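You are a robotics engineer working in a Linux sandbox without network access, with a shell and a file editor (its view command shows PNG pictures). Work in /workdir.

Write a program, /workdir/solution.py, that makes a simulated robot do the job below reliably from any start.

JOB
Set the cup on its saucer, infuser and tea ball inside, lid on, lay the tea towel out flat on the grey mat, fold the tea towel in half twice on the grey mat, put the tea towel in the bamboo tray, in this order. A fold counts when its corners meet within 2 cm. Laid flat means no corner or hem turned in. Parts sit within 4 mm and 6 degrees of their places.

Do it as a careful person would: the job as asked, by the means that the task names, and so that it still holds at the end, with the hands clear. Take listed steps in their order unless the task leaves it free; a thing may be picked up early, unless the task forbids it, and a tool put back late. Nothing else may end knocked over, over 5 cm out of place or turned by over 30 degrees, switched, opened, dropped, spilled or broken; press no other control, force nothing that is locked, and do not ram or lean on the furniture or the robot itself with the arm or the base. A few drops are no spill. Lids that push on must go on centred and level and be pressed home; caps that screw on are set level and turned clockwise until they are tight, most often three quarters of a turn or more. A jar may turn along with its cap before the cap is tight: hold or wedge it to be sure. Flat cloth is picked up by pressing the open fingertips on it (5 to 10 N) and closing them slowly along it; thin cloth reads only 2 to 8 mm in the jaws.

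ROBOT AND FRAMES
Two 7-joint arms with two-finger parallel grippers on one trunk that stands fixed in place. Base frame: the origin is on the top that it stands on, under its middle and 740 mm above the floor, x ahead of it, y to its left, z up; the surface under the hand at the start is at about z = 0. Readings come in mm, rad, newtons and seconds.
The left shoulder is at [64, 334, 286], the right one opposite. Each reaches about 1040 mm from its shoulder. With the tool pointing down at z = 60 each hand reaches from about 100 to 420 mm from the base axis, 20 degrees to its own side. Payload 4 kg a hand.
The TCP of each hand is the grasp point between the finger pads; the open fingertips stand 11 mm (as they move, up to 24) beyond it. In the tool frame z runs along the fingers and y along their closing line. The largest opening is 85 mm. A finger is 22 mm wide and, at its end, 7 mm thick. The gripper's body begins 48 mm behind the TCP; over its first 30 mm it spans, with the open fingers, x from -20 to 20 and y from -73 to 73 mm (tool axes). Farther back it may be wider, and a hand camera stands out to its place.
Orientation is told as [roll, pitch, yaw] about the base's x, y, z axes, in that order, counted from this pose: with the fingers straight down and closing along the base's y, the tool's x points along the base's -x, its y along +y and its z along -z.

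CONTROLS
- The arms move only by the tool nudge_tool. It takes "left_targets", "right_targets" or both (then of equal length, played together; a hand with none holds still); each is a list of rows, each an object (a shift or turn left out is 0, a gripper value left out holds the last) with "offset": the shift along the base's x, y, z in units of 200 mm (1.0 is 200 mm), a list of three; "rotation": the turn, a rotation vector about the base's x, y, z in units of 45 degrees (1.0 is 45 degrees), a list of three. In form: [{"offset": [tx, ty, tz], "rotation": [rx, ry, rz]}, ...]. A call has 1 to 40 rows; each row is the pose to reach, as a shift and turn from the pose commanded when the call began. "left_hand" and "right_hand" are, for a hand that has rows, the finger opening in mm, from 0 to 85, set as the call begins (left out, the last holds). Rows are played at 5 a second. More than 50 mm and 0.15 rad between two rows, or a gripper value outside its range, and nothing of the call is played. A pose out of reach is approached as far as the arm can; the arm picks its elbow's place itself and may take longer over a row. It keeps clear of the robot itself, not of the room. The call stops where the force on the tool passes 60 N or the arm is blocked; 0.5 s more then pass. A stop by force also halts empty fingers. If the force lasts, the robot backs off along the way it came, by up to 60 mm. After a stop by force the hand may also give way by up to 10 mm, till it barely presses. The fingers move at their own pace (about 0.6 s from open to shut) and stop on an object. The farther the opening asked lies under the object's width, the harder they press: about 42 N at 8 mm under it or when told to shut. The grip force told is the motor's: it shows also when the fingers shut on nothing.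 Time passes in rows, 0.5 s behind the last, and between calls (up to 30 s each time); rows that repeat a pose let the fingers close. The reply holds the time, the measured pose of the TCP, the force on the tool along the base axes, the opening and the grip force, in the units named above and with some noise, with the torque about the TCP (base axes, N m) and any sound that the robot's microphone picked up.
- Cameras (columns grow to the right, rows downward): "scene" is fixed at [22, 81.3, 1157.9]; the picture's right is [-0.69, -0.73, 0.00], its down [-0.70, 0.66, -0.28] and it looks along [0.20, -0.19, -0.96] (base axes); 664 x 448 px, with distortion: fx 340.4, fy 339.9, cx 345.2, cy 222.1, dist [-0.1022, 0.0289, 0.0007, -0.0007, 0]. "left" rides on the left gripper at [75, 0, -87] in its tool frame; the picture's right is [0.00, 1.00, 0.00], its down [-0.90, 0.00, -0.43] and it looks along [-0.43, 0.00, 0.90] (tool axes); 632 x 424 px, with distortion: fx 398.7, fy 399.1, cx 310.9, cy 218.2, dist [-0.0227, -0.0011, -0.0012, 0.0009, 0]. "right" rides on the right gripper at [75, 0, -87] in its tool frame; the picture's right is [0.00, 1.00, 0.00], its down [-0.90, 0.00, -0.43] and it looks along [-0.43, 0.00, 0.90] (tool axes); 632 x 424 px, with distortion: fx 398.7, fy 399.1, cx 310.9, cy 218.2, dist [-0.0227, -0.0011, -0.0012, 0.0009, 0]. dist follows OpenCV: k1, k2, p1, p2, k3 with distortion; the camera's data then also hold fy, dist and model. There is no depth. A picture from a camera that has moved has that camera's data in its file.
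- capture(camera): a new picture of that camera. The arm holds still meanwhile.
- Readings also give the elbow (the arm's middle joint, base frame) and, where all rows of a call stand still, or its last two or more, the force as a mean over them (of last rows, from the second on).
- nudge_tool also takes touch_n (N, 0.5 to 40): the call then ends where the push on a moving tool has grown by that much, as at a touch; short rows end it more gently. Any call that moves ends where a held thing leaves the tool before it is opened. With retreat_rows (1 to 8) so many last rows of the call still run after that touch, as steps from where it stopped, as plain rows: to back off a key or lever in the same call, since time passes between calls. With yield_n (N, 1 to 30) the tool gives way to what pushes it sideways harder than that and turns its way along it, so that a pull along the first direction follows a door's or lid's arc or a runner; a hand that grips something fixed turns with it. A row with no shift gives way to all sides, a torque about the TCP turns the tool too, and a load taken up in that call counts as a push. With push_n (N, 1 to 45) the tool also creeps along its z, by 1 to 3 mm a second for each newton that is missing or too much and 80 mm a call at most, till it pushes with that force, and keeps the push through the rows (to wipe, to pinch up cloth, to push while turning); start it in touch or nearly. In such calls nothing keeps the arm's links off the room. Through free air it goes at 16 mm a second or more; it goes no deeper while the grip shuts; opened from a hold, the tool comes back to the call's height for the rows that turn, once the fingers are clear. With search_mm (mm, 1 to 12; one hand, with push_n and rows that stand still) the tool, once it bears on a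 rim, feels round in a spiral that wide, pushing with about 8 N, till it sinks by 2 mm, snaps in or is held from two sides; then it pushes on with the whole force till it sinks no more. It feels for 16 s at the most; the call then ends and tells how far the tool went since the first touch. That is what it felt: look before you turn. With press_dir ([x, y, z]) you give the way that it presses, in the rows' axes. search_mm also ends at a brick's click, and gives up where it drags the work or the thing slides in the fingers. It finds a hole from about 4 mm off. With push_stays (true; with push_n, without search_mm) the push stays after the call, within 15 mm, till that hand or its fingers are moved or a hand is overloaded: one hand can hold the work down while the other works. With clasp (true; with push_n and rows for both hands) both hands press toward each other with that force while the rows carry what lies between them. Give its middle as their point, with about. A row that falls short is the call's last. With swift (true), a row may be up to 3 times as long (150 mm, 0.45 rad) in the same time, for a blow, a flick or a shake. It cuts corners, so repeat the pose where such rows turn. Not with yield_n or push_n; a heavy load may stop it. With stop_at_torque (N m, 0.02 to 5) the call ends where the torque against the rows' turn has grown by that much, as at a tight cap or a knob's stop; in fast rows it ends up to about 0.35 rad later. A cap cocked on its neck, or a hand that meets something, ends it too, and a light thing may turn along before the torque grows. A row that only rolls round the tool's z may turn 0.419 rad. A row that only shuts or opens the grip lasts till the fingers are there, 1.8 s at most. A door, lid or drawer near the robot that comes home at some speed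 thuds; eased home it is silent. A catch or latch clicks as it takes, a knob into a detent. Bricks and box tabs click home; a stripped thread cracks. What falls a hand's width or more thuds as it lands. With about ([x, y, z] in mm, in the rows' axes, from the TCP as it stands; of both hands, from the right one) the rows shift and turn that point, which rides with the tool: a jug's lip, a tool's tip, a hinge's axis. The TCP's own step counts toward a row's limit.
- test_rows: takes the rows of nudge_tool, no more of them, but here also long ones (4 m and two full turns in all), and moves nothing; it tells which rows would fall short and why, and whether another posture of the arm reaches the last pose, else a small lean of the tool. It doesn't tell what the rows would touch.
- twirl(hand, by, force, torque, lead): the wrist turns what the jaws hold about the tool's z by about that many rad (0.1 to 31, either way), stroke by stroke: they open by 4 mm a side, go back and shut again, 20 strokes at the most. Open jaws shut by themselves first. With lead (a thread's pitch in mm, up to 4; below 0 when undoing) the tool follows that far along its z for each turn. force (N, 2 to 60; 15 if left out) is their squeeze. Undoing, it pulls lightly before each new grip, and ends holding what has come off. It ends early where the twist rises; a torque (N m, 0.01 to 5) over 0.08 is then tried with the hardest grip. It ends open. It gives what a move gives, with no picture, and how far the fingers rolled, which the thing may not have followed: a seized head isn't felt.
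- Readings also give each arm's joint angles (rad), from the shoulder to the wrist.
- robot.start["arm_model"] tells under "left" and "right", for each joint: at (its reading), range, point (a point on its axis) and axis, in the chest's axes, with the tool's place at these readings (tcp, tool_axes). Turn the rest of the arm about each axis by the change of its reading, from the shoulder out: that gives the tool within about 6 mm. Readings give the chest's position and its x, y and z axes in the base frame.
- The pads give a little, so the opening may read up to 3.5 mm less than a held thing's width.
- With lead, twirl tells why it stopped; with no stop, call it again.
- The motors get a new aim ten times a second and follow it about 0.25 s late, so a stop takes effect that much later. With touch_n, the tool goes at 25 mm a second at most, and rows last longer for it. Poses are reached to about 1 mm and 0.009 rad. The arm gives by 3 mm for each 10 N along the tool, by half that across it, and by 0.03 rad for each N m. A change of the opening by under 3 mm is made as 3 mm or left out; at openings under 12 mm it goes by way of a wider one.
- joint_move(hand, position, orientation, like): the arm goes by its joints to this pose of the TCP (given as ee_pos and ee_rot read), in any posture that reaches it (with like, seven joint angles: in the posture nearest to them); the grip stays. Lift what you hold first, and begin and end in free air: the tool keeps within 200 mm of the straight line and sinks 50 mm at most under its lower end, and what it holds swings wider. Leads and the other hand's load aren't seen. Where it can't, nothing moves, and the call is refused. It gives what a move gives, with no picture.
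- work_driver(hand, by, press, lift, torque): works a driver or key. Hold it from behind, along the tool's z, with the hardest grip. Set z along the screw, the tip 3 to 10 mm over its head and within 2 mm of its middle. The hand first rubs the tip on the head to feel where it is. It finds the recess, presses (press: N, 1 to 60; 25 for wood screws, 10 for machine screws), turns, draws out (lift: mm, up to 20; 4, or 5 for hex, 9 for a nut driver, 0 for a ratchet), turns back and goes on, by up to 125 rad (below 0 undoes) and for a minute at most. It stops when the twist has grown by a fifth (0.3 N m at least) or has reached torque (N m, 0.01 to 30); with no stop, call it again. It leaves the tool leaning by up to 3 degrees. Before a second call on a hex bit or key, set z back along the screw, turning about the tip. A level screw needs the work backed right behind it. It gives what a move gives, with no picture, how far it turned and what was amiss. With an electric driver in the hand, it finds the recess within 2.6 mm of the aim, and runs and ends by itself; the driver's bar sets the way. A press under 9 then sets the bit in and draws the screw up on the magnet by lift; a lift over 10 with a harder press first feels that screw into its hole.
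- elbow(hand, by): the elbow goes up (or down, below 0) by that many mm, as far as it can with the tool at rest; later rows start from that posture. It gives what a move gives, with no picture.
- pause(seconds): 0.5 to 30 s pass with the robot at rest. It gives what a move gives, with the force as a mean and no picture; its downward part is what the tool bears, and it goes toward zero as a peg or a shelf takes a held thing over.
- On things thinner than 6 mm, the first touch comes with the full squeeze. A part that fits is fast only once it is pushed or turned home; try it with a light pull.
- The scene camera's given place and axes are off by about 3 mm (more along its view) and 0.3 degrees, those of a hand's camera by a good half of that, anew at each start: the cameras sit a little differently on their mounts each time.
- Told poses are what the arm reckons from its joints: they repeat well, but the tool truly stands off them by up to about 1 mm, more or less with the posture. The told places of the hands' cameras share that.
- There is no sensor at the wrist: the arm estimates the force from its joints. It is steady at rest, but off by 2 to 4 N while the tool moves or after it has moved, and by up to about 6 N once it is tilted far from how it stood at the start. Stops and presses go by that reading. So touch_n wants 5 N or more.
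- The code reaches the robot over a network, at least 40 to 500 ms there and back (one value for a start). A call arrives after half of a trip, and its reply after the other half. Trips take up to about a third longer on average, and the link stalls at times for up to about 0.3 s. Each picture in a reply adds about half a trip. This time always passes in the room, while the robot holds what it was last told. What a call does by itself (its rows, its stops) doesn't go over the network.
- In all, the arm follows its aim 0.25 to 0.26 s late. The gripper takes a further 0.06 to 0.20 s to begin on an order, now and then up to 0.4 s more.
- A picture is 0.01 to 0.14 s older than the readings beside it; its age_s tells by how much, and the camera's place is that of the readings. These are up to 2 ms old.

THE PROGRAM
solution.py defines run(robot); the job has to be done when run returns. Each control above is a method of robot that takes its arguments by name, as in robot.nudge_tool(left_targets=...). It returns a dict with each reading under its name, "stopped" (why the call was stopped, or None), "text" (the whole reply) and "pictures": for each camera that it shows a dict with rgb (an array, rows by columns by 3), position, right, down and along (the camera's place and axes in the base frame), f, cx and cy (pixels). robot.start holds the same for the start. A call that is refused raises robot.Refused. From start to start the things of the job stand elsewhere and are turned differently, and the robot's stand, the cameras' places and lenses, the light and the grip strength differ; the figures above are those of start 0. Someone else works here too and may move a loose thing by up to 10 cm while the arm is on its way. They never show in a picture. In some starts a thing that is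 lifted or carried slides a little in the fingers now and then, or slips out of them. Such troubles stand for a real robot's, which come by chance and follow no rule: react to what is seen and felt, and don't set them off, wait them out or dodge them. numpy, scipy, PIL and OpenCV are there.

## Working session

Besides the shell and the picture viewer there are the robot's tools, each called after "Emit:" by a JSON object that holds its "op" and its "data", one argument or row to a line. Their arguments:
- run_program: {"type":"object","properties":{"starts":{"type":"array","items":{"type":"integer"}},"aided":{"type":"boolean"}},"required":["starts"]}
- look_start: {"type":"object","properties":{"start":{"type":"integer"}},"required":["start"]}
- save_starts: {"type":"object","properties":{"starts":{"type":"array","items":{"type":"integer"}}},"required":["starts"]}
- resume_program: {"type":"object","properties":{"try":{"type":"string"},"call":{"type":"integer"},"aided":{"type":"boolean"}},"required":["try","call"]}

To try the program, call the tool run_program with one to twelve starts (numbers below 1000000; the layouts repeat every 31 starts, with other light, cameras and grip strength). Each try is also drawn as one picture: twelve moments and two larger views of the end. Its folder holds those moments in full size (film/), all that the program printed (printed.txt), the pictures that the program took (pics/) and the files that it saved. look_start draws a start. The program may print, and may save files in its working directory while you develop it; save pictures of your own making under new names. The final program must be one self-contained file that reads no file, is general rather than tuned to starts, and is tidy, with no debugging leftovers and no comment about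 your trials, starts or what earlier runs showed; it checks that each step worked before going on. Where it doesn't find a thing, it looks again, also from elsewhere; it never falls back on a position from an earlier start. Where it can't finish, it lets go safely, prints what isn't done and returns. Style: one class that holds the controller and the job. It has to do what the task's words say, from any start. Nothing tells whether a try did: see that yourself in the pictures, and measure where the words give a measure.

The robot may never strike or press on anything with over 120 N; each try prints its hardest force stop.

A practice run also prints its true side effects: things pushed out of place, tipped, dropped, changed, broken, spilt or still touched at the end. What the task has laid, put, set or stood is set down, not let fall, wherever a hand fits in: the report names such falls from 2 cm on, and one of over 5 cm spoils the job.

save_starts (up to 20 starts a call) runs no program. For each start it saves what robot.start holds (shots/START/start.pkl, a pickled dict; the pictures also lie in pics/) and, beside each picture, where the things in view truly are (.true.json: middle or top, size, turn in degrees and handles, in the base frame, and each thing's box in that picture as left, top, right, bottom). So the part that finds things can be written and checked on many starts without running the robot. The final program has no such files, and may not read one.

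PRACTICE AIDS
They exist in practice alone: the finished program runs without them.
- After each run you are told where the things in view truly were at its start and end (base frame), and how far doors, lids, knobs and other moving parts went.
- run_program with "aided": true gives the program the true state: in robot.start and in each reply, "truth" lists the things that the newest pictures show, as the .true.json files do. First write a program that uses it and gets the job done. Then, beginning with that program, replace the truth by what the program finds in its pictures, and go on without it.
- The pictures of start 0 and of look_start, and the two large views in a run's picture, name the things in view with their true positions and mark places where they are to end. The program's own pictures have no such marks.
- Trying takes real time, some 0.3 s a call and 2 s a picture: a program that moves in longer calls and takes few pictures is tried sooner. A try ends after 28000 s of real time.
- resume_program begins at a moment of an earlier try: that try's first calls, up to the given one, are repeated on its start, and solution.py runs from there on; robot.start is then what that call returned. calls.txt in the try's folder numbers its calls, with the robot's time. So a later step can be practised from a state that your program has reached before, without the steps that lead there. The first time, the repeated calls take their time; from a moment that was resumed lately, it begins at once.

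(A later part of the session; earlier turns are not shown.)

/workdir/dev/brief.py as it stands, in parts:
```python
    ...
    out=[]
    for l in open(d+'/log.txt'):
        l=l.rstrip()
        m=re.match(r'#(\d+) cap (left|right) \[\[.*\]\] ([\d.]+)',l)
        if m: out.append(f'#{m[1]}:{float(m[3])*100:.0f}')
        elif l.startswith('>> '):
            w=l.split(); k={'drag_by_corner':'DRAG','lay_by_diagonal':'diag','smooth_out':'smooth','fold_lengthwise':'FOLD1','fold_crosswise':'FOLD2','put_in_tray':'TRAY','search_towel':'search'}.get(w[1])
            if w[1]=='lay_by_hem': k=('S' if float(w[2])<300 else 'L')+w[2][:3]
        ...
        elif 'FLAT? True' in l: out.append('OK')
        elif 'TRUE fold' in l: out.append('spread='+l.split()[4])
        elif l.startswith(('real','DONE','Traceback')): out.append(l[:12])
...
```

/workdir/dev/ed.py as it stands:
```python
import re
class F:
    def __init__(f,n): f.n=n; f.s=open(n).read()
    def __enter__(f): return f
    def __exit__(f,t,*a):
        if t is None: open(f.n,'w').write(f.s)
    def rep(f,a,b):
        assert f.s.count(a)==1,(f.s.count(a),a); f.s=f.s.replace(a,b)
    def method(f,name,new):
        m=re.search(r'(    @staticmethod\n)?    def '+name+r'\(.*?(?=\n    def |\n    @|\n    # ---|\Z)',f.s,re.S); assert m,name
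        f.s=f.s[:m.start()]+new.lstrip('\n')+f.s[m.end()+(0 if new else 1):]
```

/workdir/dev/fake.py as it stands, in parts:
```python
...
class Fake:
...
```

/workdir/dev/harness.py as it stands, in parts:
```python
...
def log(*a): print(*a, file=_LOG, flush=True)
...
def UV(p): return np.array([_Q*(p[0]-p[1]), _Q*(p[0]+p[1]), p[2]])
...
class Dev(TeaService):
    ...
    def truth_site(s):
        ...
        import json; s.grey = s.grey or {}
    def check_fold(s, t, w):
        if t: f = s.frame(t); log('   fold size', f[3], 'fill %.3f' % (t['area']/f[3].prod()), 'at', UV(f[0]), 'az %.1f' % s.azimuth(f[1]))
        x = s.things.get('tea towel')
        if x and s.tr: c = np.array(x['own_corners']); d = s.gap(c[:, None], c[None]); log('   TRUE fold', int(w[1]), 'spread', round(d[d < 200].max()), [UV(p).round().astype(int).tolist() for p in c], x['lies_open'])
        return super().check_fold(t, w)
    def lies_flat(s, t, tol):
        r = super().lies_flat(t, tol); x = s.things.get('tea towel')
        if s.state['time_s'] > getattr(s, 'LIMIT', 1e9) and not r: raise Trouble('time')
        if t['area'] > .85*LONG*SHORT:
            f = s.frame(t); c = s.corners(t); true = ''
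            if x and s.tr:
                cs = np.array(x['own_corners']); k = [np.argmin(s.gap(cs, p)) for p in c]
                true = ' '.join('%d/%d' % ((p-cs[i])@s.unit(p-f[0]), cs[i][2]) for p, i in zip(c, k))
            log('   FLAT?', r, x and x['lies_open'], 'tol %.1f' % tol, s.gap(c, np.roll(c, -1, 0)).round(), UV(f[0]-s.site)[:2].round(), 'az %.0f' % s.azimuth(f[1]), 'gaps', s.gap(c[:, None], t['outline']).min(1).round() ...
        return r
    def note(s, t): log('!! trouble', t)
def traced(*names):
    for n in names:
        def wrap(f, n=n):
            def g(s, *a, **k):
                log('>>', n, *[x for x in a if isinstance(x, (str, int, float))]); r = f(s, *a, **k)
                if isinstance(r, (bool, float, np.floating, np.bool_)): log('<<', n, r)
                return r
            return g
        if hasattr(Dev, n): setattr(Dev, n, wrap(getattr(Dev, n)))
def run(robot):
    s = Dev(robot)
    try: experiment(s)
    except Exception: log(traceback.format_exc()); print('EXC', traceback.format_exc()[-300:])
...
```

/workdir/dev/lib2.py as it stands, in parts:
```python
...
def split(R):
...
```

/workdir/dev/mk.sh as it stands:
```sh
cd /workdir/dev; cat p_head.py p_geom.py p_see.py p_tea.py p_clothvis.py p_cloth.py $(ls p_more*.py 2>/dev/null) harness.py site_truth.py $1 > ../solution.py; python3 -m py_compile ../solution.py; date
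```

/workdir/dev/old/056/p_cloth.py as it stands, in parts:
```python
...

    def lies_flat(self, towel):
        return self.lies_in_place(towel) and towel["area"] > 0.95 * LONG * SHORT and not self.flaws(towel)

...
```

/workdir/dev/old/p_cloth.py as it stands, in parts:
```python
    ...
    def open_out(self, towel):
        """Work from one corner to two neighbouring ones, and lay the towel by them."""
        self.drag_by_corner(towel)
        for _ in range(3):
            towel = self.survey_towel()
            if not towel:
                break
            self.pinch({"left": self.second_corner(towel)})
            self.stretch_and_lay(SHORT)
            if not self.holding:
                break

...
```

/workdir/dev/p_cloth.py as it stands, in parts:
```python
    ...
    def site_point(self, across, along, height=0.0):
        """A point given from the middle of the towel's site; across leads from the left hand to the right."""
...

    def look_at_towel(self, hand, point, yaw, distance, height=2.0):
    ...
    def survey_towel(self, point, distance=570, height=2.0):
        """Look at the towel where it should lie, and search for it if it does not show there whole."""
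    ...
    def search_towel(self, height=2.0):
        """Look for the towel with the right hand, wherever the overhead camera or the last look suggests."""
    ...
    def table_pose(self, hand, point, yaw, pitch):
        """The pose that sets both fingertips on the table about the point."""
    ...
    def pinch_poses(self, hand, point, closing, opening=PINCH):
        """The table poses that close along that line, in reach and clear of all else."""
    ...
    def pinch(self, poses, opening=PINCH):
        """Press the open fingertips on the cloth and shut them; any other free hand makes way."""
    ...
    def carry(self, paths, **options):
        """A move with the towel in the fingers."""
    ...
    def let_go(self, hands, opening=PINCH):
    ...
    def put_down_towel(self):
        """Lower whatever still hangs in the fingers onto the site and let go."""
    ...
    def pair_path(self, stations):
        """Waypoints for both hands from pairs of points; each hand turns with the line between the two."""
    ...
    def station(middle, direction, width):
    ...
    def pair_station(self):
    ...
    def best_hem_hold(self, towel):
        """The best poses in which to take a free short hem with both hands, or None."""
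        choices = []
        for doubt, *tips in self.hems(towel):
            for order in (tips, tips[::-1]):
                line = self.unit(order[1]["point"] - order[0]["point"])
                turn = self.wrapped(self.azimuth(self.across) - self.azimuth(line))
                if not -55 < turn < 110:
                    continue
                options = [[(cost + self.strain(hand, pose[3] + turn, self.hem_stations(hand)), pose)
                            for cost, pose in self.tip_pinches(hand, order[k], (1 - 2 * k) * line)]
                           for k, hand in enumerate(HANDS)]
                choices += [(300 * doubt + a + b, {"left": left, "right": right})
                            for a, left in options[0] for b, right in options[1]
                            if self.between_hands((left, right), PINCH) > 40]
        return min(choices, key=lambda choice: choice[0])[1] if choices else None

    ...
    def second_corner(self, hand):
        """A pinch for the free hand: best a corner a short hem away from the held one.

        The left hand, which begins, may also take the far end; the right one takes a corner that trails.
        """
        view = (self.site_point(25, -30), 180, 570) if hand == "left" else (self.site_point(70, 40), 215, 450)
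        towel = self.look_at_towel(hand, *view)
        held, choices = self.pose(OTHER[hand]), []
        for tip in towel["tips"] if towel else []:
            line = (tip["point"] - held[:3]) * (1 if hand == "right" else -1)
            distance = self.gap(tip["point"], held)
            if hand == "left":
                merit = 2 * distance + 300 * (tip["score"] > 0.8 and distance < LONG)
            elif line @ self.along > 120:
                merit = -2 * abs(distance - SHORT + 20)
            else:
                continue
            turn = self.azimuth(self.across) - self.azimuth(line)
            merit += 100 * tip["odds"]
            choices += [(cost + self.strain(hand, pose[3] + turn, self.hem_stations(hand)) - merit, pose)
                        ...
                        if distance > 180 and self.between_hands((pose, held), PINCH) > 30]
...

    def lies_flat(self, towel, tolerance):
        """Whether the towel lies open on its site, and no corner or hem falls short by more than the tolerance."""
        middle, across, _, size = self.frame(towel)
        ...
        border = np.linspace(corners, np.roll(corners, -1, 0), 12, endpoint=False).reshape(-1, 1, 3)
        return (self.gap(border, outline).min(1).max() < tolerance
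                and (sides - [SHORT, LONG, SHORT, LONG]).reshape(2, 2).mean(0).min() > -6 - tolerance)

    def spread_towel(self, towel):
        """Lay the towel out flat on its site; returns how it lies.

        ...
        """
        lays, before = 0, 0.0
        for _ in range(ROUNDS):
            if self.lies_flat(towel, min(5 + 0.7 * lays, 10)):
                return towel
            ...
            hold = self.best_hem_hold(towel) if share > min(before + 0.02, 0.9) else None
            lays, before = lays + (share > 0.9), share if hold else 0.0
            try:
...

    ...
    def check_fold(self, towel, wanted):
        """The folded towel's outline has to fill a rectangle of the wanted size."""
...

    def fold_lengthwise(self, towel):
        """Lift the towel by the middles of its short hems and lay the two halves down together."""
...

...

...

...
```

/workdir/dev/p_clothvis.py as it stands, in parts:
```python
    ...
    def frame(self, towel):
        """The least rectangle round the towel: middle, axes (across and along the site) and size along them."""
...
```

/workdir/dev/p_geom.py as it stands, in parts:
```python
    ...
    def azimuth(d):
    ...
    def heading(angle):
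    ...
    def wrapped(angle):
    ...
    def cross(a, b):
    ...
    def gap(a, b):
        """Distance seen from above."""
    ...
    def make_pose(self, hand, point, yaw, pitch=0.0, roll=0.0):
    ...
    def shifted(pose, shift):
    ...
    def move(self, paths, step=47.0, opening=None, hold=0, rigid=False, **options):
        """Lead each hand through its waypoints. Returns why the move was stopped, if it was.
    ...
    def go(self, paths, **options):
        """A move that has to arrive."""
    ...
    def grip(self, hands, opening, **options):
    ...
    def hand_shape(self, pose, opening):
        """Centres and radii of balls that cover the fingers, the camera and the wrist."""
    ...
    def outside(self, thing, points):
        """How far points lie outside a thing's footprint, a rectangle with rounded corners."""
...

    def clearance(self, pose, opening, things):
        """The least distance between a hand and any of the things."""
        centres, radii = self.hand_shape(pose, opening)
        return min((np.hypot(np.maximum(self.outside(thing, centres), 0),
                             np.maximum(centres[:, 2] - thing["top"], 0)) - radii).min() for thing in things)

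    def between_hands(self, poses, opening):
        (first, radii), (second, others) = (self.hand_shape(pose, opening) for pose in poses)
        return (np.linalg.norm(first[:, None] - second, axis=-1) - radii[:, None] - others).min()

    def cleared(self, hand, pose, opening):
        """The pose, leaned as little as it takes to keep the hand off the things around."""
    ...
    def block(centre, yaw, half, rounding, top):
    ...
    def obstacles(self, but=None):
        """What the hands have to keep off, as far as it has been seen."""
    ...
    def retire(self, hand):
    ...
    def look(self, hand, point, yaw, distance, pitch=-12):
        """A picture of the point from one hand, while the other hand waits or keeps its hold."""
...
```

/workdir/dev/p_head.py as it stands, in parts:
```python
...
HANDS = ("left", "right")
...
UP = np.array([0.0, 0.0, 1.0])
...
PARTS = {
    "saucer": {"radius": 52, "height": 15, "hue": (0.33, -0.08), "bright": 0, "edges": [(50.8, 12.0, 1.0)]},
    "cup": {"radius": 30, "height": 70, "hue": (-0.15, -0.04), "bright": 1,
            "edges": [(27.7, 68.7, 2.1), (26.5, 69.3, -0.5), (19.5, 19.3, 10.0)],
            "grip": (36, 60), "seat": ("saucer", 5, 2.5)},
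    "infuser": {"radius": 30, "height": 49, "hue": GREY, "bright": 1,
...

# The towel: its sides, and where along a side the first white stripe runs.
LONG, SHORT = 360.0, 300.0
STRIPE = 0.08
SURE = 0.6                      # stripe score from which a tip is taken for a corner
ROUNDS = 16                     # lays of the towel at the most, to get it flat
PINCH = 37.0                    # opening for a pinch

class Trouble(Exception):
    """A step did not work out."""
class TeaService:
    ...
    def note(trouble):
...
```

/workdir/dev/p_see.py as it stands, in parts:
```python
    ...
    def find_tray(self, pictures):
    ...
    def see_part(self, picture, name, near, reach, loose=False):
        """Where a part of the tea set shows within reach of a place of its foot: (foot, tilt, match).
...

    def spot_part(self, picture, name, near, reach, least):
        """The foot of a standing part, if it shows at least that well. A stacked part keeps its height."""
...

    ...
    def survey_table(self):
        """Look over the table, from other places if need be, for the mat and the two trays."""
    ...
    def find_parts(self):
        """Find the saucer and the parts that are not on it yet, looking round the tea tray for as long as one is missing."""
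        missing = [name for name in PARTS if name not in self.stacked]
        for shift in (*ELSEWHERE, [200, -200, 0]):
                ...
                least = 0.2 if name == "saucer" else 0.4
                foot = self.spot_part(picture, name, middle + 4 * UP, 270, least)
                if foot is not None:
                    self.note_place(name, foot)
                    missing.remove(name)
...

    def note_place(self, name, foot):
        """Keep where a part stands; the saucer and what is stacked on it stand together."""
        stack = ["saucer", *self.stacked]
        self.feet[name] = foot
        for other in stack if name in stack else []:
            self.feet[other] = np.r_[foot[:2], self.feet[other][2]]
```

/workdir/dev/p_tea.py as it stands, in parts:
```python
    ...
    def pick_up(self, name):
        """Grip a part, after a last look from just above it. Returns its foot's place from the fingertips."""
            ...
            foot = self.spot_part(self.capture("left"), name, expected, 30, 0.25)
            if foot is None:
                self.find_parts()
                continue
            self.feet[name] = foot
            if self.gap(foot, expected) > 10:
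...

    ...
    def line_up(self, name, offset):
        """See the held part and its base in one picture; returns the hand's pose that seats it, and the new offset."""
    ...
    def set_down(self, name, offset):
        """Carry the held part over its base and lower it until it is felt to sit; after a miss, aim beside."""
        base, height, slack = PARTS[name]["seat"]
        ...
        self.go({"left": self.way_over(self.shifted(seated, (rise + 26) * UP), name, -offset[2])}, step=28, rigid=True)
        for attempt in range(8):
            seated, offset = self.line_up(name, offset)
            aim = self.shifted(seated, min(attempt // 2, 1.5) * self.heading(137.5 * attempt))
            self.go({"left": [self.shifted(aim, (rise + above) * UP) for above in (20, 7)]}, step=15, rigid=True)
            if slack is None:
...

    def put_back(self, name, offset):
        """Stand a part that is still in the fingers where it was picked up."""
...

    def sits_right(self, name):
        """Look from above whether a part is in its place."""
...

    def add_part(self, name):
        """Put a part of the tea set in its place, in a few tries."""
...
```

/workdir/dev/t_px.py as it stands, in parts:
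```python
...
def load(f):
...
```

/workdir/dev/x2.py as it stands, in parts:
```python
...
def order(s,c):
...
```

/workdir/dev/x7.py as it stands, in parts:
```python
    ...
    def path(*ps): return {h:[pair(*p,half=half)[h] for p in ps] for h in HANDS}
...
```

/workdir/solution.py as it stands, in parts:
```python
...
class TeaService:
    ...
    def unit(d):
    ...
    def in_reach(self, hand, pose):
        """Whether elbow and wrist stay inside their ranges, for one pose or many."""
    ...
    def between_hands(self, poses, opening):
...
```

```bash
cd /workdir/dev; mkdir -p old/082; cp p_*.py harness.py old/082/; cat > e6.py <<'EOF'
from ed import F
with F('p_head.py') as f:
    f.rep('''
# The towel: its sides''','''ORDER = ("cup", "infuser", "ball", "lid")

# The towel: its sides''')
    f.rep('''ROUNDS = 16                     # lays of the towel at the most, to get it flat
''','''FLAT = 9.0                      # how far a corner or hem may fall short on a flat towel
''')
with F('p_geom.py') as f:
    f.method('clearance','''
    def clearance(self, pose, opening, things):
        """The least distance between a hand and any of the things; of the bamboo tray only the rim counts."""
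        centres, radii = self.hand_shape(pose, opening)
        room = []
        for thing in things:
            beside = self.outside(thing, centres)
            beside = np.maximum(beside, -beside - 8 if thing is self.tray else 0)
            room.append(np.hypot(np.maximum(beside, 0), np.maximum(centres[:, 2] - thing["top"], 0)) - radii)
        return np.min(room)
''')
with F('p_see.py') as f:
    f.method('spot_part','''
    def on_stack(self, name):
        return name in self.feet and self.feet[name][2] > TRAY_FLOOR

    def spot_part(self, picture, name, near, reach, least):
        """The foot of a standing part, if it shows at least that well. A part on the stack keeps its height."""
        foot, _, match = self.see_part(picture, name, near, reach)
        if match < least:
            return None
        floor = near[2] if self.on_stack(name) else TRAY_FLOOR * (self.outside(self.tea_tray, foot) < 0)
        ray = foot + PARTS[name]["edges"][0][1] * UP - picture["position"]
        return foot + ray * (floor - foot[2]) / ray[2]
''')
    f.rep('''missing = [name for name in PARTS if name not in self.stacked]''','''missing = [name for name in PARTS if not self.on_stack(name)]''')
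    f.rep("middle + 4 * UP, 270","middle + TRAY_FLOOR * UP, 270")
    f.method('note_place','''
    def note_place(self, name, foot):
        """Keep where a part stands; the saucer and what is stacked on it move together."""
        stack = ["saucer", *filter(self.on_stack, ORDER)]
        if name in stack and name in self.feet:
            shift = (foot - self.feet[name]) * [1, 1, 0]
            self.feet.update({other: self.feet[other] + shift for other in stack})
        else:
            self.feet[name] = foot

    def plan_site(self):
        """Choose where the towel is to lie: at the mat's far edge, midway between the tea set and the bamboo tray."""
        self.across = self.heading(self.mat["yaw"])
        self.across *= np.sign(self.across @ (self.tray["centre"] - self.tea_tray["centre"]))
        self.along = np.cross(UP, self.across)
        far = self.mat["centre"] + (self.mat["half"][1] - LONG / 2 - 16) * self.along
        border = self.block(far, self.mat["yaw"], (SHORT / 2, LONG / 2), 0, 0)
        x, y = np.meshgrid(*[np.linspace(-1, 1, 25)] * 2)
        cloth = far + np.c_[x.ravel(), y.ravel()] * border["half"] @ [self.across, self.along]
        shift = max(range(-200, 201, 4), key=lambda shift: min(
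            self.outside(thing, cloth + shift * self.across).min() for thing in self.obstacles()))
        self.site = far + shift * self.across
'''.replace('''        border = self.block(far, self.mat["yaw"], (SHORT / 2, LONG / 2), 0, 0)
''','').replace('border["half"]','[SHORT / 2, LONG / 2]'))
with F('p_head.py') as f:
    f.rep('''ORDER = ("cup"''','''TRAY_FLOOR = 4.0
ORDER = ("cup"''')
with F('p_tea.py') as f:
    f.rep('''            if foot is None:
                self.find_parts()
                continue''','''            if foot is None:
                del self.feet[name]
                self.find_parts()
                continue''')
    f.rep('''        for attempt in range(8):
            seated, offset = self.line_up(name, offset)
            aim = self.shifted(seated, min(attempt // 2, 1.5) * self.heading(137.5 * attempt))
''','''        for _ in range(3):
            seated, offset = self.line_up(name, offset)
            aim = self.shifted(seated, 0.8 * self.heading(seated[3]))
''')
    f.rep('''sit; after a miss, aim beside."""''','''sit."""''')
    f.method('sits_right','''
    def check_stack(self):
        """Look from above at the stack, and strike off the parts at its top that are not in their places.

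        One that stands there askew is taken up from there again; one that is gone is looked for.
        """
        picture = self.look("left", self.feet["saucer"] * [1, 1, 0] + 70 * UP, 165, 240)
        saucer = self.spot_part(picture, "saucer", self.feet["saucer"], 110, 0.15)
        if saucer is not None:
            self.note_place("saucer", saucer)
        while self.stacked:
            name = self.stacked[-1]
            seat, play = self.seat(name), 15 if name == "ball" else 3.5
            foot, _, match = self.see_part(picture, name, seat, 25)
            if match > (0.5 if name == "lid" else 0.25) and abs(foot[2] - seat[2]) < play + 7:
                ray = foot + PARTS[name]["edges"][0][1] * UP - picture["position"]
                self.feet[name] = foot + ray * (seat[2] - foot[2]) / ray[2]
                if self.gap(foot, seat) > play:
                    self.note(f"the {self.stacked.pop()} sits askew")
                break
            self.note(f"the {self.stacked.pop()} is not in its place")
            del self.feet[name]
        if saucer is None or len(self.feet) < len(PARTS):
            self.find_parts()
''')
    f.method('add_part','''
    def assemble(self):
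        """Stack the parts in their order; one that does not go in is put back and gripped anew."""
        self.find_parts()
        for _ in range(3 * len(ORDER)):
            name = ORDER[len(self.stacked)]
            offset = self.pick_up(name)
            try:
                self.set_down(name, offset)
                self.feet[name] = self.seat(name)
                self.stacked.append(name)
            except Trouble as trouble:
                self.note(trouble)
                self.put_back(name, offset)
            self.check_stack()
            if len(self.stacked) == len(ORDER):
                return
        raise Trouble(f"the {ORDER[len(self.stacked)]} does not stay in its place")
''')
s=open('p_cloth.py').read()
s=s[:s.index('    def fold_lengthwise')]+'''    def edge_middle(self, towel, outward):
        """The middle of the towel's side that faces that way."""
        middle = self.frame(towel)[0]
        offsets = towel["outline"] - middle
        return middle + (offsets[np.abs(self.cross(offsets, outward)) < 20] @ outward).max() * outward

    def fold_once(self, towel):
        """Lift the towel by the middles of its long hems and lay the two halves down together."""
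        _, across, along, _ = self.frame(towel)
        corners, poses = self.corners(towel), {}
        for hand, inward, hem in zip(HANDS, (across, -across), (corners[[0, 3]], corners[[1, 2]])):
            choices = self.pinch_poses(hand, hem.mean(0) + 12 * inward, along)
            if not choices:
                raise Trouble("the long hems are out of reach")
            poses[hand] = min(choices, key=lambda pose: self.heading(pose[3]) @ across)
        self.pinch(poses)
        width = self.pair_station()[2]

        def course(*places):
            return self.pair_path([self.station(self.site_point(0, *place), self.across, width) for place in places])

        self.carry(course((0, 110), (60, 200), (265, 190), (265, 165)), step=30, hold=2)
        self.go(course((150, 137), (10, 16), (-5, 7)), step=25)
        self.let_go(HANDS, 30)
        return self.check_fold(self.survey_towel(self.site_point(0, 85), 470, 6), (SHORT, LONG / 2))

    def fold_again(self, sheet):
        """Lift the folded sheet by its middle and lay the two halves down together.

        The right hand pinches the closed side and raises an arch, in which the left hand takes both layers.
        """
        _, across, along, _ = self.frame(sheet)
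        spine, yaw = self.edge_middle(sheet, -along) - 2.5 * across, self.azimuth(along) + 180
        right = self.table_pose("right", spine + 8 * along, yaw, -10)
        left = self.shifted(self.table_pose("left", spine + 133 * along, yaw, 20), 3 * UP)
        self.pinch({"right": right})
        self.carry({"right": self.shifted(right, 90 * UP)}, step=20)
        self.go({"left": [self.shifted(left, 130 * UP + 70 * along), self.shifted(left, 55 * UP + 20 * along), left]}, opening=75)
        self.holding.add("left")
        self.grip(["left"], 0, hold=1)
        near = (spine - self.site) @ self.along + 8

        def course(*places):
            """The left hand holds the cloth 41 mm deeper: below the right one at first, behind it at last."""
            return {"left": [np.r_[self.site_point(ahead + 41 * laid, near + 152, height - 41 * (1 - laid)), left[3], 12, roll]
                             for ahead, height, laid, roll in places],
                    "right": [np.r_[self.site_point(ahead, near, height), right[3], -10, roll]
                              for ahead, height, laid, roll in places]}

        self.carry(course(((spine - self.site) @ self.across, 160, 0, 0), (130, 158, 0, 18)), step=30, hold=3)
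        self.carry(course((100, 118, 0, 18), (30, 105, 0, 25), (-40, 65, 0.5, 35), (-100, 20, 1, 35), (-115, 11, 1, 35)), step=20)
        self.let_go(HANDS, 20)
        return self.check_fold(self.survey_towel(self.site_point(-40, near + 90), 400, 10), (SHORT / 2, LONG / 2))

    # --------------------------------------------------- putting the towel away

    def tray_way(self):
        """The direction from the site squarely into the bamboo tray."""
        return self.heading(self.azimuth(self.across) + (self.tray["yaw"] - self.azimuth(self.across) + 45) % 90 - 45)

    def turn_to_tray(self, stack):
        """Press the open fingertips on the folded towel and slide it round, until its last fold faces the tray."""
        middle, across, _, _ = self.frame(stack)
        pose = self.table_pose("right", middle, self.azimuth(across) + 180, 0)
        self.tray = self.find_tray([self.look("right", self.tray["centre"], pose[3] + 45, 480)]) or self.tray
        goal = self.tray["centre"] - 250 * self.tray_way()
        self.go({"right": [self.shifted(pose, 150 * UP), self.shifted(pose, 5 * UP)]})
        self.move({"right": self.shifted(pose, -25 * UP)}, step=5, rigid=True, touch_n=5)
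        turned = self.pose("right") + [0, 0, 0, self.wrapped(self.azimuth(self.tray_way()) - self.azimuth(across)) + 180, 0, 0]
        self.go({"right": [turned, np.r_[goal[:2], turned[2:]]]}, step=20, rigid=True, push_n=5)
        stack = self.look_at_towel("right", goal, turned[3] - 90, 380, 10)
        return self.check_fold(stack, (SHORT / 2, LONG / 2))

    def draw_into_tray(self, stack):
        """Pinch the folded towel at its last fold and draw it low over the rim, so that its layers stay together."""
        across, way = self.frame(stack)[1], self.tray_way()
        self.pinch({"right": self.table_pose("right", self.edge_middle(stack, across) - 17 * across, self.azimuth(across) - 90, 0)}, 52)
        self.carry({"right": [self.make_pose("right", self.tray["centre"] + ahead * way + height * UP, self.azimuth(way) - 90)
                              for ahead, height in ((-150, 50), (-70, 50), (-10, 25), (65, 12))]}, step=15)
        self.let_go(["right"], 26)
        stack = self.look_at_towel("right", self.tray["centre"], self.azimuth(way) - 90, 370, 14)
        if self.outside(self.tray, self.check_fold(stack, (SHORT / 2, LONG / 2))["outline"]).max() > -4:
            raise Trouble("the towel lies on the tray's rim")

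    # -------------------------------------------------------------------- the job

    def put_towel_away(self):
        """Spread and fold the towel and put it in the tray; after a mishap it is spread out anew."""
        self.plan_site()
        for _ in range(5):
            towel = self.spread_towel(self.search_towel())
            try:
                return self.draw_into_tray(self.turn_to_tray(self.fold_again(self.fold_once(towel))))
            except Trouble as trouble:
                self.note(trouble)
                self.put_down_towel()
        raise Trouble("the towel does not come out neatly folded")

    def run(self):
        jobs = ["put the tea set together", "lay out, fold and put away the towel"]
        try:
            self.survey_table()
            self.assemble()
            jobs.pop(0)
            self.put_towel_away()
        except (Trouble, self.robot.Refused) as trouble:
            print(f"Not done: {'; '.join(jobs)} ({trouble}).")
            self.put_down_towel()
        self.move({hand: self.retire(hand) for hand in HANDS})
'''
open('p_cloth.py','w').write(s)
with F('p_cloth.py') as f:
    f.rep('''    def lies_flat(self, towel, tolerance):
        """Whether the towel lies open on its site, and no corner or hem falls short by more than the tolerance."""''','''    def lies_flat(self, towel):
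        """Whether the towel lies open on its site, with no corner or hem turned in."""''')
    f.rep('.min(1).max() < tolerance','.min(1).max() < FLAT'); f.rep('> -6 - tolerance','> -6 - FLAT')
    f.rep('''        lays, before = 0, 0.0
        for _ in range(ROUNDS):
            if self.lies_flat(towel, min(5 + 0.7 * lays, 10)):''','''        before = 0.0
        for _ in range(20):
            if self.lies_flat(towel):''')
    f.rep("lays, before = lays + (share > 0.9), share if hold else 0.0","before = share if hold else 0.0")
    f.rep("elif line @ self.along > 120:","elif line @ self.along > 120 and distance < SHORT + 15:")
    f.rep('''                choices += [(300 * doubt + a + b,''','''                farness = (order[0]["point"] + order[1]["point"] - 2 * towel["centre"]) @ self.along
                choices += [(300 * doubt - farness / 4 + a + b,''')
    f.rep('''to take a free short hem with both hands, or None."""''','''to take a free short hem, rather the far one, with both hands, or None."""''')
EOF
python3 e6.py; python3 - <<'EOF'
import pickle,numpy as np
T=pickle.load(open('/workdir/dev/truths.pkl','rb'))
q=np.sqrt(.5); UV=lambda p:np.array([q*(p[0]-p[1]),q*(p[0]+p[1])])
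for i in range(31):
    t={x['name']:x for x in T[i]}
    sa=UV(t['wooden saucer']['centre']); tr=UV(t['bamboo tray']['centre']); c=UV(np.mean([t[n]['centre'] for n in ('tall tea cup','tea ball')],0))
    print(i,sa.round(),c.round(),tr.round(),t['bamboo tray']['yaw'],UV(t['grey mat']['top']).round(),'gap',round(tr[0]-124-max(sa[0]+52,c[0]+115)))
EOF
cat fake.py
```

```text
0 [173.  -4.] [ 88. 192.] [728. 202.] 135.0 [371.  55.] gap 379
1 [177. -11.] [ 42. 191.] [688. 202.] 134.0 [370.  54.] gap 335
2 [170. -44.] [ 72. 196.] [665. 207.] 136.0 [370.  54.] gap 320
3 [157.   3.] [ 84. 202.] [702. 200.] 137.0 [370.  54.] gap 369
4 [169. -32.] [ 85. 188.] [662. 204.] 136.0 [370.  54.] gap 317
5 [180.  11.] [ 50. 205.] [689. 192.] 133.0 [370.  54.] gap 334
6 [136. -41.] [ 60. 196.] [680. 206.] 133.0 [370.  54.] gap 368
7 [146. -43.] [ 84. 214.] [660. 197.] 138.0 [370.  54.] gap 337
8 [162. -13.] [ 56. 182.] [687. 202.] 136.0 [371.  55.] gap 349
9 [143. -27.] [ 62. 177.] [646. 197.] 131.0 [371.  55.] gap 327
10 [147. -21.] [ 70. 204.] [678. 200.] 136.0 [371.  55.] gap 355
11 [151. -12.] [ 55. 198.] [708. 197.] 133.0 [370.  54.] gap 381
12 [162.   8.] [ 72. 208.] [680. 190.] 135.0 [370.  54.] gap 342
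13 [153. -42.] [ 75. 182.] [680. 190.] 135.0 [370.  54.] gap 352
14 [161. -42.] [ 48. 198.] [680. 190.] 135.0 [370.  54.] gap 344
15 [161.   2.] [ 68. 193.] [705. 203.] 137.0 [371.  55.] gap 368
16 [121.  12.] [ 78. 211.] [678. 200.] 135.0 [371.  55.] gap 361
17 [113.  11.] [ 77. 204.] [666. 199.] 134.0 [370.  54.] gap 350
18 [148. -41.] [ 69. 195.] [694. 198.] 136.0 [370.  54.] gap 370
19 [163.   4.] [ 54. 212.] [680. 190.] 135.0 [370.  54.] gap 341
20 [154. -41.] [ 76. 203.] [675. 200.] 131.0 [370.  54.] gap 345
21 [161.  -4.] [ 34. 198.] [725. 192.] 133.0 [370.  54.] gap 389
22 [153. -15.] [ 69. 200.] [683. 198.] 137.0 [370.  54.] gap 354
23 [148. -40.] [ 40. 195.] [711. 194.] 138.0 [370.  54.] gap 386
24 [120.  40.] [ 30. 229.] [617. 254.] 133.0 [320. 105.] gap 322
25 [120.  11.] [ 76. 200.] [676. 204.] 136.0 [371.  55.] gap 361
26 [165. -44.] [ 52. 191.] [689. 203.] 132.0 [370.  54.] gap 348
27 [148. -30.] [ 62. 197.] [650. 196.] 132.0 [371.  55.] gap 325
28 [166. -39.] [ 48. 205.] [680. 190.] 135.0 [371.  55.] gap 337
29 [165.   0.] [ 64. 205.] [663. 197.] 135.0 [371.  55.] gap 322
30 [148. -47.] [ 16. 207.] [630. 190.] 135.0 [320.  55.] gap 306
# kinematic stand-in for catching plain coding errors
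import numpy as np, pickle, sys, os, importlib.util
from scipy.spatial.transform import Rotation as R
class Fake:
    class Refused(Exception): pass
    def __init__(s,i):
        s.start=pickle.load(open(f'/workdir/shots/{i}/start.pkl','rb')); s.s=dict(s.start); s.t=0
    def nudge_tool(s,**k):
        s.s=dict(s.s); n=0
        for h in('left','right'):
            rows=k.get(h+'_targets')
            if not rows: continue
            assert len(rows)<=40; n=len(rows); lim=3 if k.get('swift') else 1
            p=np.zeros(3); r=R.identity()
            for row in rows:
                q=np.array(row['offset'])*200; t=R.from_rotvec(np.array(row['rotation'])*np.pi/4)
                assert np.linalg.norm(q-p)<=50*lim,np.linalg.norm(q-p); assert (t*r.inv()).magnitude()<=.15*lim,(t*r.inv()).magnitude()
                p,r=q,t
            s.s[h+'_ee_pos']=list(s.s[h+'_ee_pos']+p); s.s[h+'_ee_rot']=list((r*R.from_euler('xyz',s.s[h+'_ee_rot'])).as_euler('xyz'))
            if h+'_hand' in k: s.s[h+'_gripper_width']=max(2.4,k[h+'_hand'])
        s.t+=n*.2+.8; s.s['time_s']=round(s.t,1); return s.s
    def joint_move(s,**k): return s.s
    def elbow(s,**k): return s.s
    def pause(s,**k): return s.s
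    def capture(s,camera):
        return dict(text='',pictures={camera:s.start['pictures']['right' if camera!='scene' else camera]})
if __name__=='__main__':
    os.makedirs('/tmp/f_start0',exist_ok=True); os.chdir('/tmp/f_start0')
    sp=importlib.util.spec_from_file_location('sol','/workdir/solution.py'); m=importlib.util.module_from_spec(sp); sp.loader.exec_module(m)
    m.run(Fake(int(sys.argv[1])))
```

```bash
cd /workdir/dev; cat > e7.py <<'EOF'
from ed import F
with F('harness.py') as f:
    a=f.s.index('    def check_fold'); b=f.s.index('    def note(s, t)')
    f.s=f.s[:a]+'''    def check_fold(s, t, w):
        import sys; who = sys._getframe(1).f_code.co_name
        if t: f = s.frame(t); log('   fold size', f[3], 'fill %.3f' % (t['area']/f[3].prod()), 'at', UV(f[0]), 'az %.1f' % s.azimuth(f[1]))
        x = s.things.get('tea towel')
        if x and s.tr and t:
            c = np.array(x['own_corners'])[getattr(s, 'roles', [0,1,2,3])]; e = np.linalg.norm(c[:, None]-c[None], axis=-1)
            if who == 'fold_once': d = np.array([c[0]-c[1], c[3]-c[2]])@np.array([f[1], f[2], UP]).T; m = max(e[0, 1], e[2, 3])
            else: k = -1 if who == 'fold_again' else 1; d = (c-c.mean(0)*[1,1,0])@np.array([k*f[1], k*f[2], UP]).T; m = e.max()
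            log('   TRUE', who, 'spread', round(m), d.T.round().astype(int).tolist(), x['lies_open'], x['top_z'])
        return super().check_fold(t, w)
    def lies_flat(s, t):
        r = super().lies_flat(t); x = s.things.get('tea towel')
        if s.state['time_s'] > getattr(s, 'LIMIT', 1e9) and not r: raise Trouble('time')
        if t['area'] > .85*LONG*SHORT:
            f = s.frame(t); c = s.corners(t); true = ''
            if x and s.tr:
                cs = np.array(x['own_corners']); k = [np.argmin(s.gap(cs, p)) for p in c]; s.roles = [k[i] for i in (3, 0, 1, 2)]
                true = ' '.join('%d/%d' % ((p-cs[i])@s.unit(p-f[0]), cs[i][2]) for p, i in zip(c, k))
            log('   FLAT?', r, x and x['lies_open'], s.gap(c, np.roll(c, -1, 0)).round(), UV(f[0]-s.site)[:2].round(), 'az %.0f' % s.azimuth(f[1]), 'gaps', s.gap(c[:, None], t['outline']).min(1).round(), true)
        return r
    def see_part(s, picture, name, near, reach, loose=False):
        N = {'saucer':'wooden saucer','cup':'tall tea cup','infuser':'tea infuser','ball':'tea ball','lid':'tea cup lid'}
        r = super().see_part(picture, name, near, reach, loose); x = s.things.get(N[name])
        log('   see', name, reach, 'at', r[0], 'tilt %.1f match %.2f' % r[1:], 'err', x and r[0]-np.r_[x['centre'][:2], x['centre'][2]-PARTS[name]['height']/2], x and x['tilt'])
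        return r
    def plan_site(s):
        super().plan_site(); log('site', UV(s.site), 'az %.1f' % s.azimuth(s.across), 'mat', UV(s.mat['centre']), 'tray', UV(s.tray['centre']), s.tray['yaw'])
'''+f.s[b:]
open('z1.py','w').write('''traced('find_parts','pick_up','set_down','put_back','check_stack','line_up','drag_by_corner','stretch_and_lay','pinch','pull_taut','lay_for_next_corner','lay_by_hem','search_towel','fold_once','fold_again','turn_to_tray','draw_into_tray','second_corner','best_hem_hold')
def experiment(s):
    s.LIMIT=520; s.run(); log('DONE',s.state['time_s'])
''')
with F('brief.py') as f:
    f.rep("'fold_lengthwise':'FOLD1','fold_crosswise':'FOLD2','put_in_tray':'TRAY'","'fold_once':'FOLD1','fold_again':'FOLD2','turn_to_tray':'TURN','draw_into_tray':'TRAY'")
    f.rep("elif 'TRUE fold' in l: out.append('spread='+l.split()[4])","elif '   TRUE' in l: out.append('spread='+l.split()[3])")
    f.rep("    for l in open(d+'/log.txt'):\n        l=l.rstrip()\n","    go=False\n    for l in open(d+'/log.txt'):\n        l=l.rstrip(); go|=l.startswith('site')\n")
    f.rep("if m: out.append","if m:\n            if go: out.append")
EOF
python3 e7.py; bash mk.sh z1.py; cat > /tmp/t1.py <<'EOF'
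import sys,os,numpy as np,pickle,importlib.util
sys.path.insert(0,'/workdir/dev'); from fake import Fake
os.makedirs('/tmp/f_start0',exist_ok=True); os.chdir('/tmp/f_start0')
sp=importlib.util.spec_from_file_location('sol','/workdir/solution.py'); m=importlib.util.module_from_spec(sp); sp.loader.exec_module(m)
UP=m.UP
for i in (0,2,4,24,29,30):
    os.makedirs(f'/tmp/f_start{i}',exist_ok=True); os.chdir(f'/tmp/f_start{i}')
    s=m.Dev(Fake(i)); s.truth_site(); a=m.UV(s.site); s.feet['lid'][2]=79; s.plan_site(); print(i,a,m.UV(s.site))
    def rect(u0,u1,v0,v1):
        c=np.array([s.site_point(u0,v0),s.site_point(u1,v0),s.site_point(u1,v1),s.site_point(u0,v1)])
        o=np.concatenate([np.linspace(c[k],c[(k+1)%4],200,endpoint=False) for k in range(4)])
        return dict(outline=o,area=(u1-u0)*(v1-v0),whole=True,centre=o.mean(0))
    rooms=[]
    orig=s.rows_through
    def rt(paths,step,rigid):
        rows=orig(paths,step,rigid)
        r=min((s.clearance(p,s.width(h),s.obstacles()),h) for h,ps in rows.items() for p in ps)
        b=min(s.between_hands((rows.get('left',[s.pose('left')])[min(k,len(rows.get('left',[0]))-1)],rows.get('right',[s.pose('right')])[min(k,len(rows.get('right',[0]))-1)]),20) for k in range(max(map(len,rows.values()))))
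        reach=all(s.in_reach(h,p) for h,ps in rows.items() for p in ps[1:])
        rooms.append((round(r[0]),r[1][0],round(b),'' if reach else 'OUT')); return rows
    s.rows_through=rt
    s.check_fold=lambda t,w:t; s.see_towel=lambda *a,**k:rect(-115,40,0,180); s.find_tray=lambda p:None
    s.move({h:s.retire(h) for h in m.HANDS})
    for f,t in ((s.fold_once,rect(-150,150,-180,180)),(s.fold_again,rect(-150,150,0,180)),(s.turn_to_tray,rect(-115,40,0,180))):
        rooms.clear(); f(t); print('  ',f.__name__,[r for r in rooms if r[0]<25 or r[2]<25 or r[3]])
    d=s.tray['centre']-250*s.tray_way()-s.site; u,v=d@s.across,d@s.along
    rooms.clear()
    try: s.draw_into_tray(rect(u-78,u+78,v-90,v+90))
    except m.Trouble as t: print(t)
    print('   tow',[r for r in rooms if r[0]<25 or r[2]<25 or r[3]])
EOF
python3 /tmp/t1.py
```

```text
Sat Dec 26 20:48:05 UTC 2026
0 [414.1 129.2   0. ] [414.5 129.2   0. ]
   g []
   g []
   g []
the towel lies on the tray's rim
   tow [(13, 'r', 338, ''), (13, 'r', 339, ''), (22, 'r', 339, ''), (18, 'r', 538, '')]
2 [381.5 128.4   0. ] [381.8 128.4   0. ]
   g [(15, 'r', 129, ''), (12, 'r', 129, ''), (12, 'r', 129, ''), (13, 'r', 129, ''), (15, 'r', 129, ''), (15, 'r', 129, ''), (15, 'r', 129, '')]
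   g [(14, 'r', 50, ''), (14, 'r', 51, ''), (10, 'r', 51, ''), (11, 'r', 72, ''), (11, 'r', 63, '')]
   g []
the towel lies on the tray's rim
   tow [(13, 'r', 293, ''), (13, 'r', 294, ''), (22, 'r', 294, ''), (18, 'r', 479, '')]
4 [379.4 128.4   0. ] [381.8 128.4   0. ]
   g [(11, 'r', 129, ''), (9, 'r', 129, ''), (9, 'r', 129, ''), (9, 'r', 129, ''), (11, 'r', 129, ''), (11, 'r', 129, ''), (11, 'r', 129, '')]
   g [(13, 'r', 50, ''), (13, 'r', 51, ''), (9, 'r', 51, ''), (11, 'r', 72, ''), (11, 'r', 63, '')]
   g []
the towel lies on the tray's rim
   tow [(13, 'r', 293, ''), (13, 'r', 294, ''), (22, 'r', 294, ''), (18, 'r', 477, '')]
24 [332.4 179.4   0. ] [332.3 179.4   0. ]
   g [(12, 'r', 129, ''), (10, 'r', 129, ''), (10, 'r', 129, ''), (10, 'r', 129, ''), (12, 'r', 129, ''), (12, 'r', 129, ''), (11, 'r', 129, '')]
   g [(16, 'r', 50, ''), (16, 'r', 51, ''), (12, 'r', 51, '')]
   g []
the towel lies on the tray's rim
   tow [(13, 'r', 216, ''), (13, 'r', 218, ''), (22, 'r', 218, ''), (18, 'r', 425, '')]
29 [378.4 129.2   0. ] [378.5 129.2   0. ]
   g [(15, 'r', 129, ''), (13, 'r', 129, ''), (13, 'r', 129, ''), (13, 'r', 129, ''), (15, 'r', 129, ''), (15, 'r', 129, ''), (15, 'r', 129, '')]
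   g [(14, 'r', 50, ''), (14, 'r', 51, ''), (10, 'r', 51, ''), (10, 'r', 72, ''), (10, 'r', 63, '')]
   g []
the towel lies on the tray's rim
   tow [(13, 'r', 296, ''), (13, 'r', 297, ''), (22, 'r', 297, ''), (18, 'r', 482, '')]
30 [353.3 129.2   0. ] [355.6 129.2   0. ]
   g [(4, 'r', 129, ''), (2, 'r', 129, ''), (2, 'r', 129, ''), (2, 'r', 129, ''), (4, 'r', 129, ''), (4, 'r', 129, ''), (4, 'r', 129, '')]
   g [(24, 'r', 50, ''), (24, 'r', 51, ''), (2, 'r', 51, ''), (2, 'r', 72, ''), (2, 'r', 63, '')]
   g []
the towel lies on the tray's rim
   tow [(13, 'r', 280, ''), (13, 'r', 281, ''), (22, 'r', 281, ''), (18, 'r', 456, '')]
```

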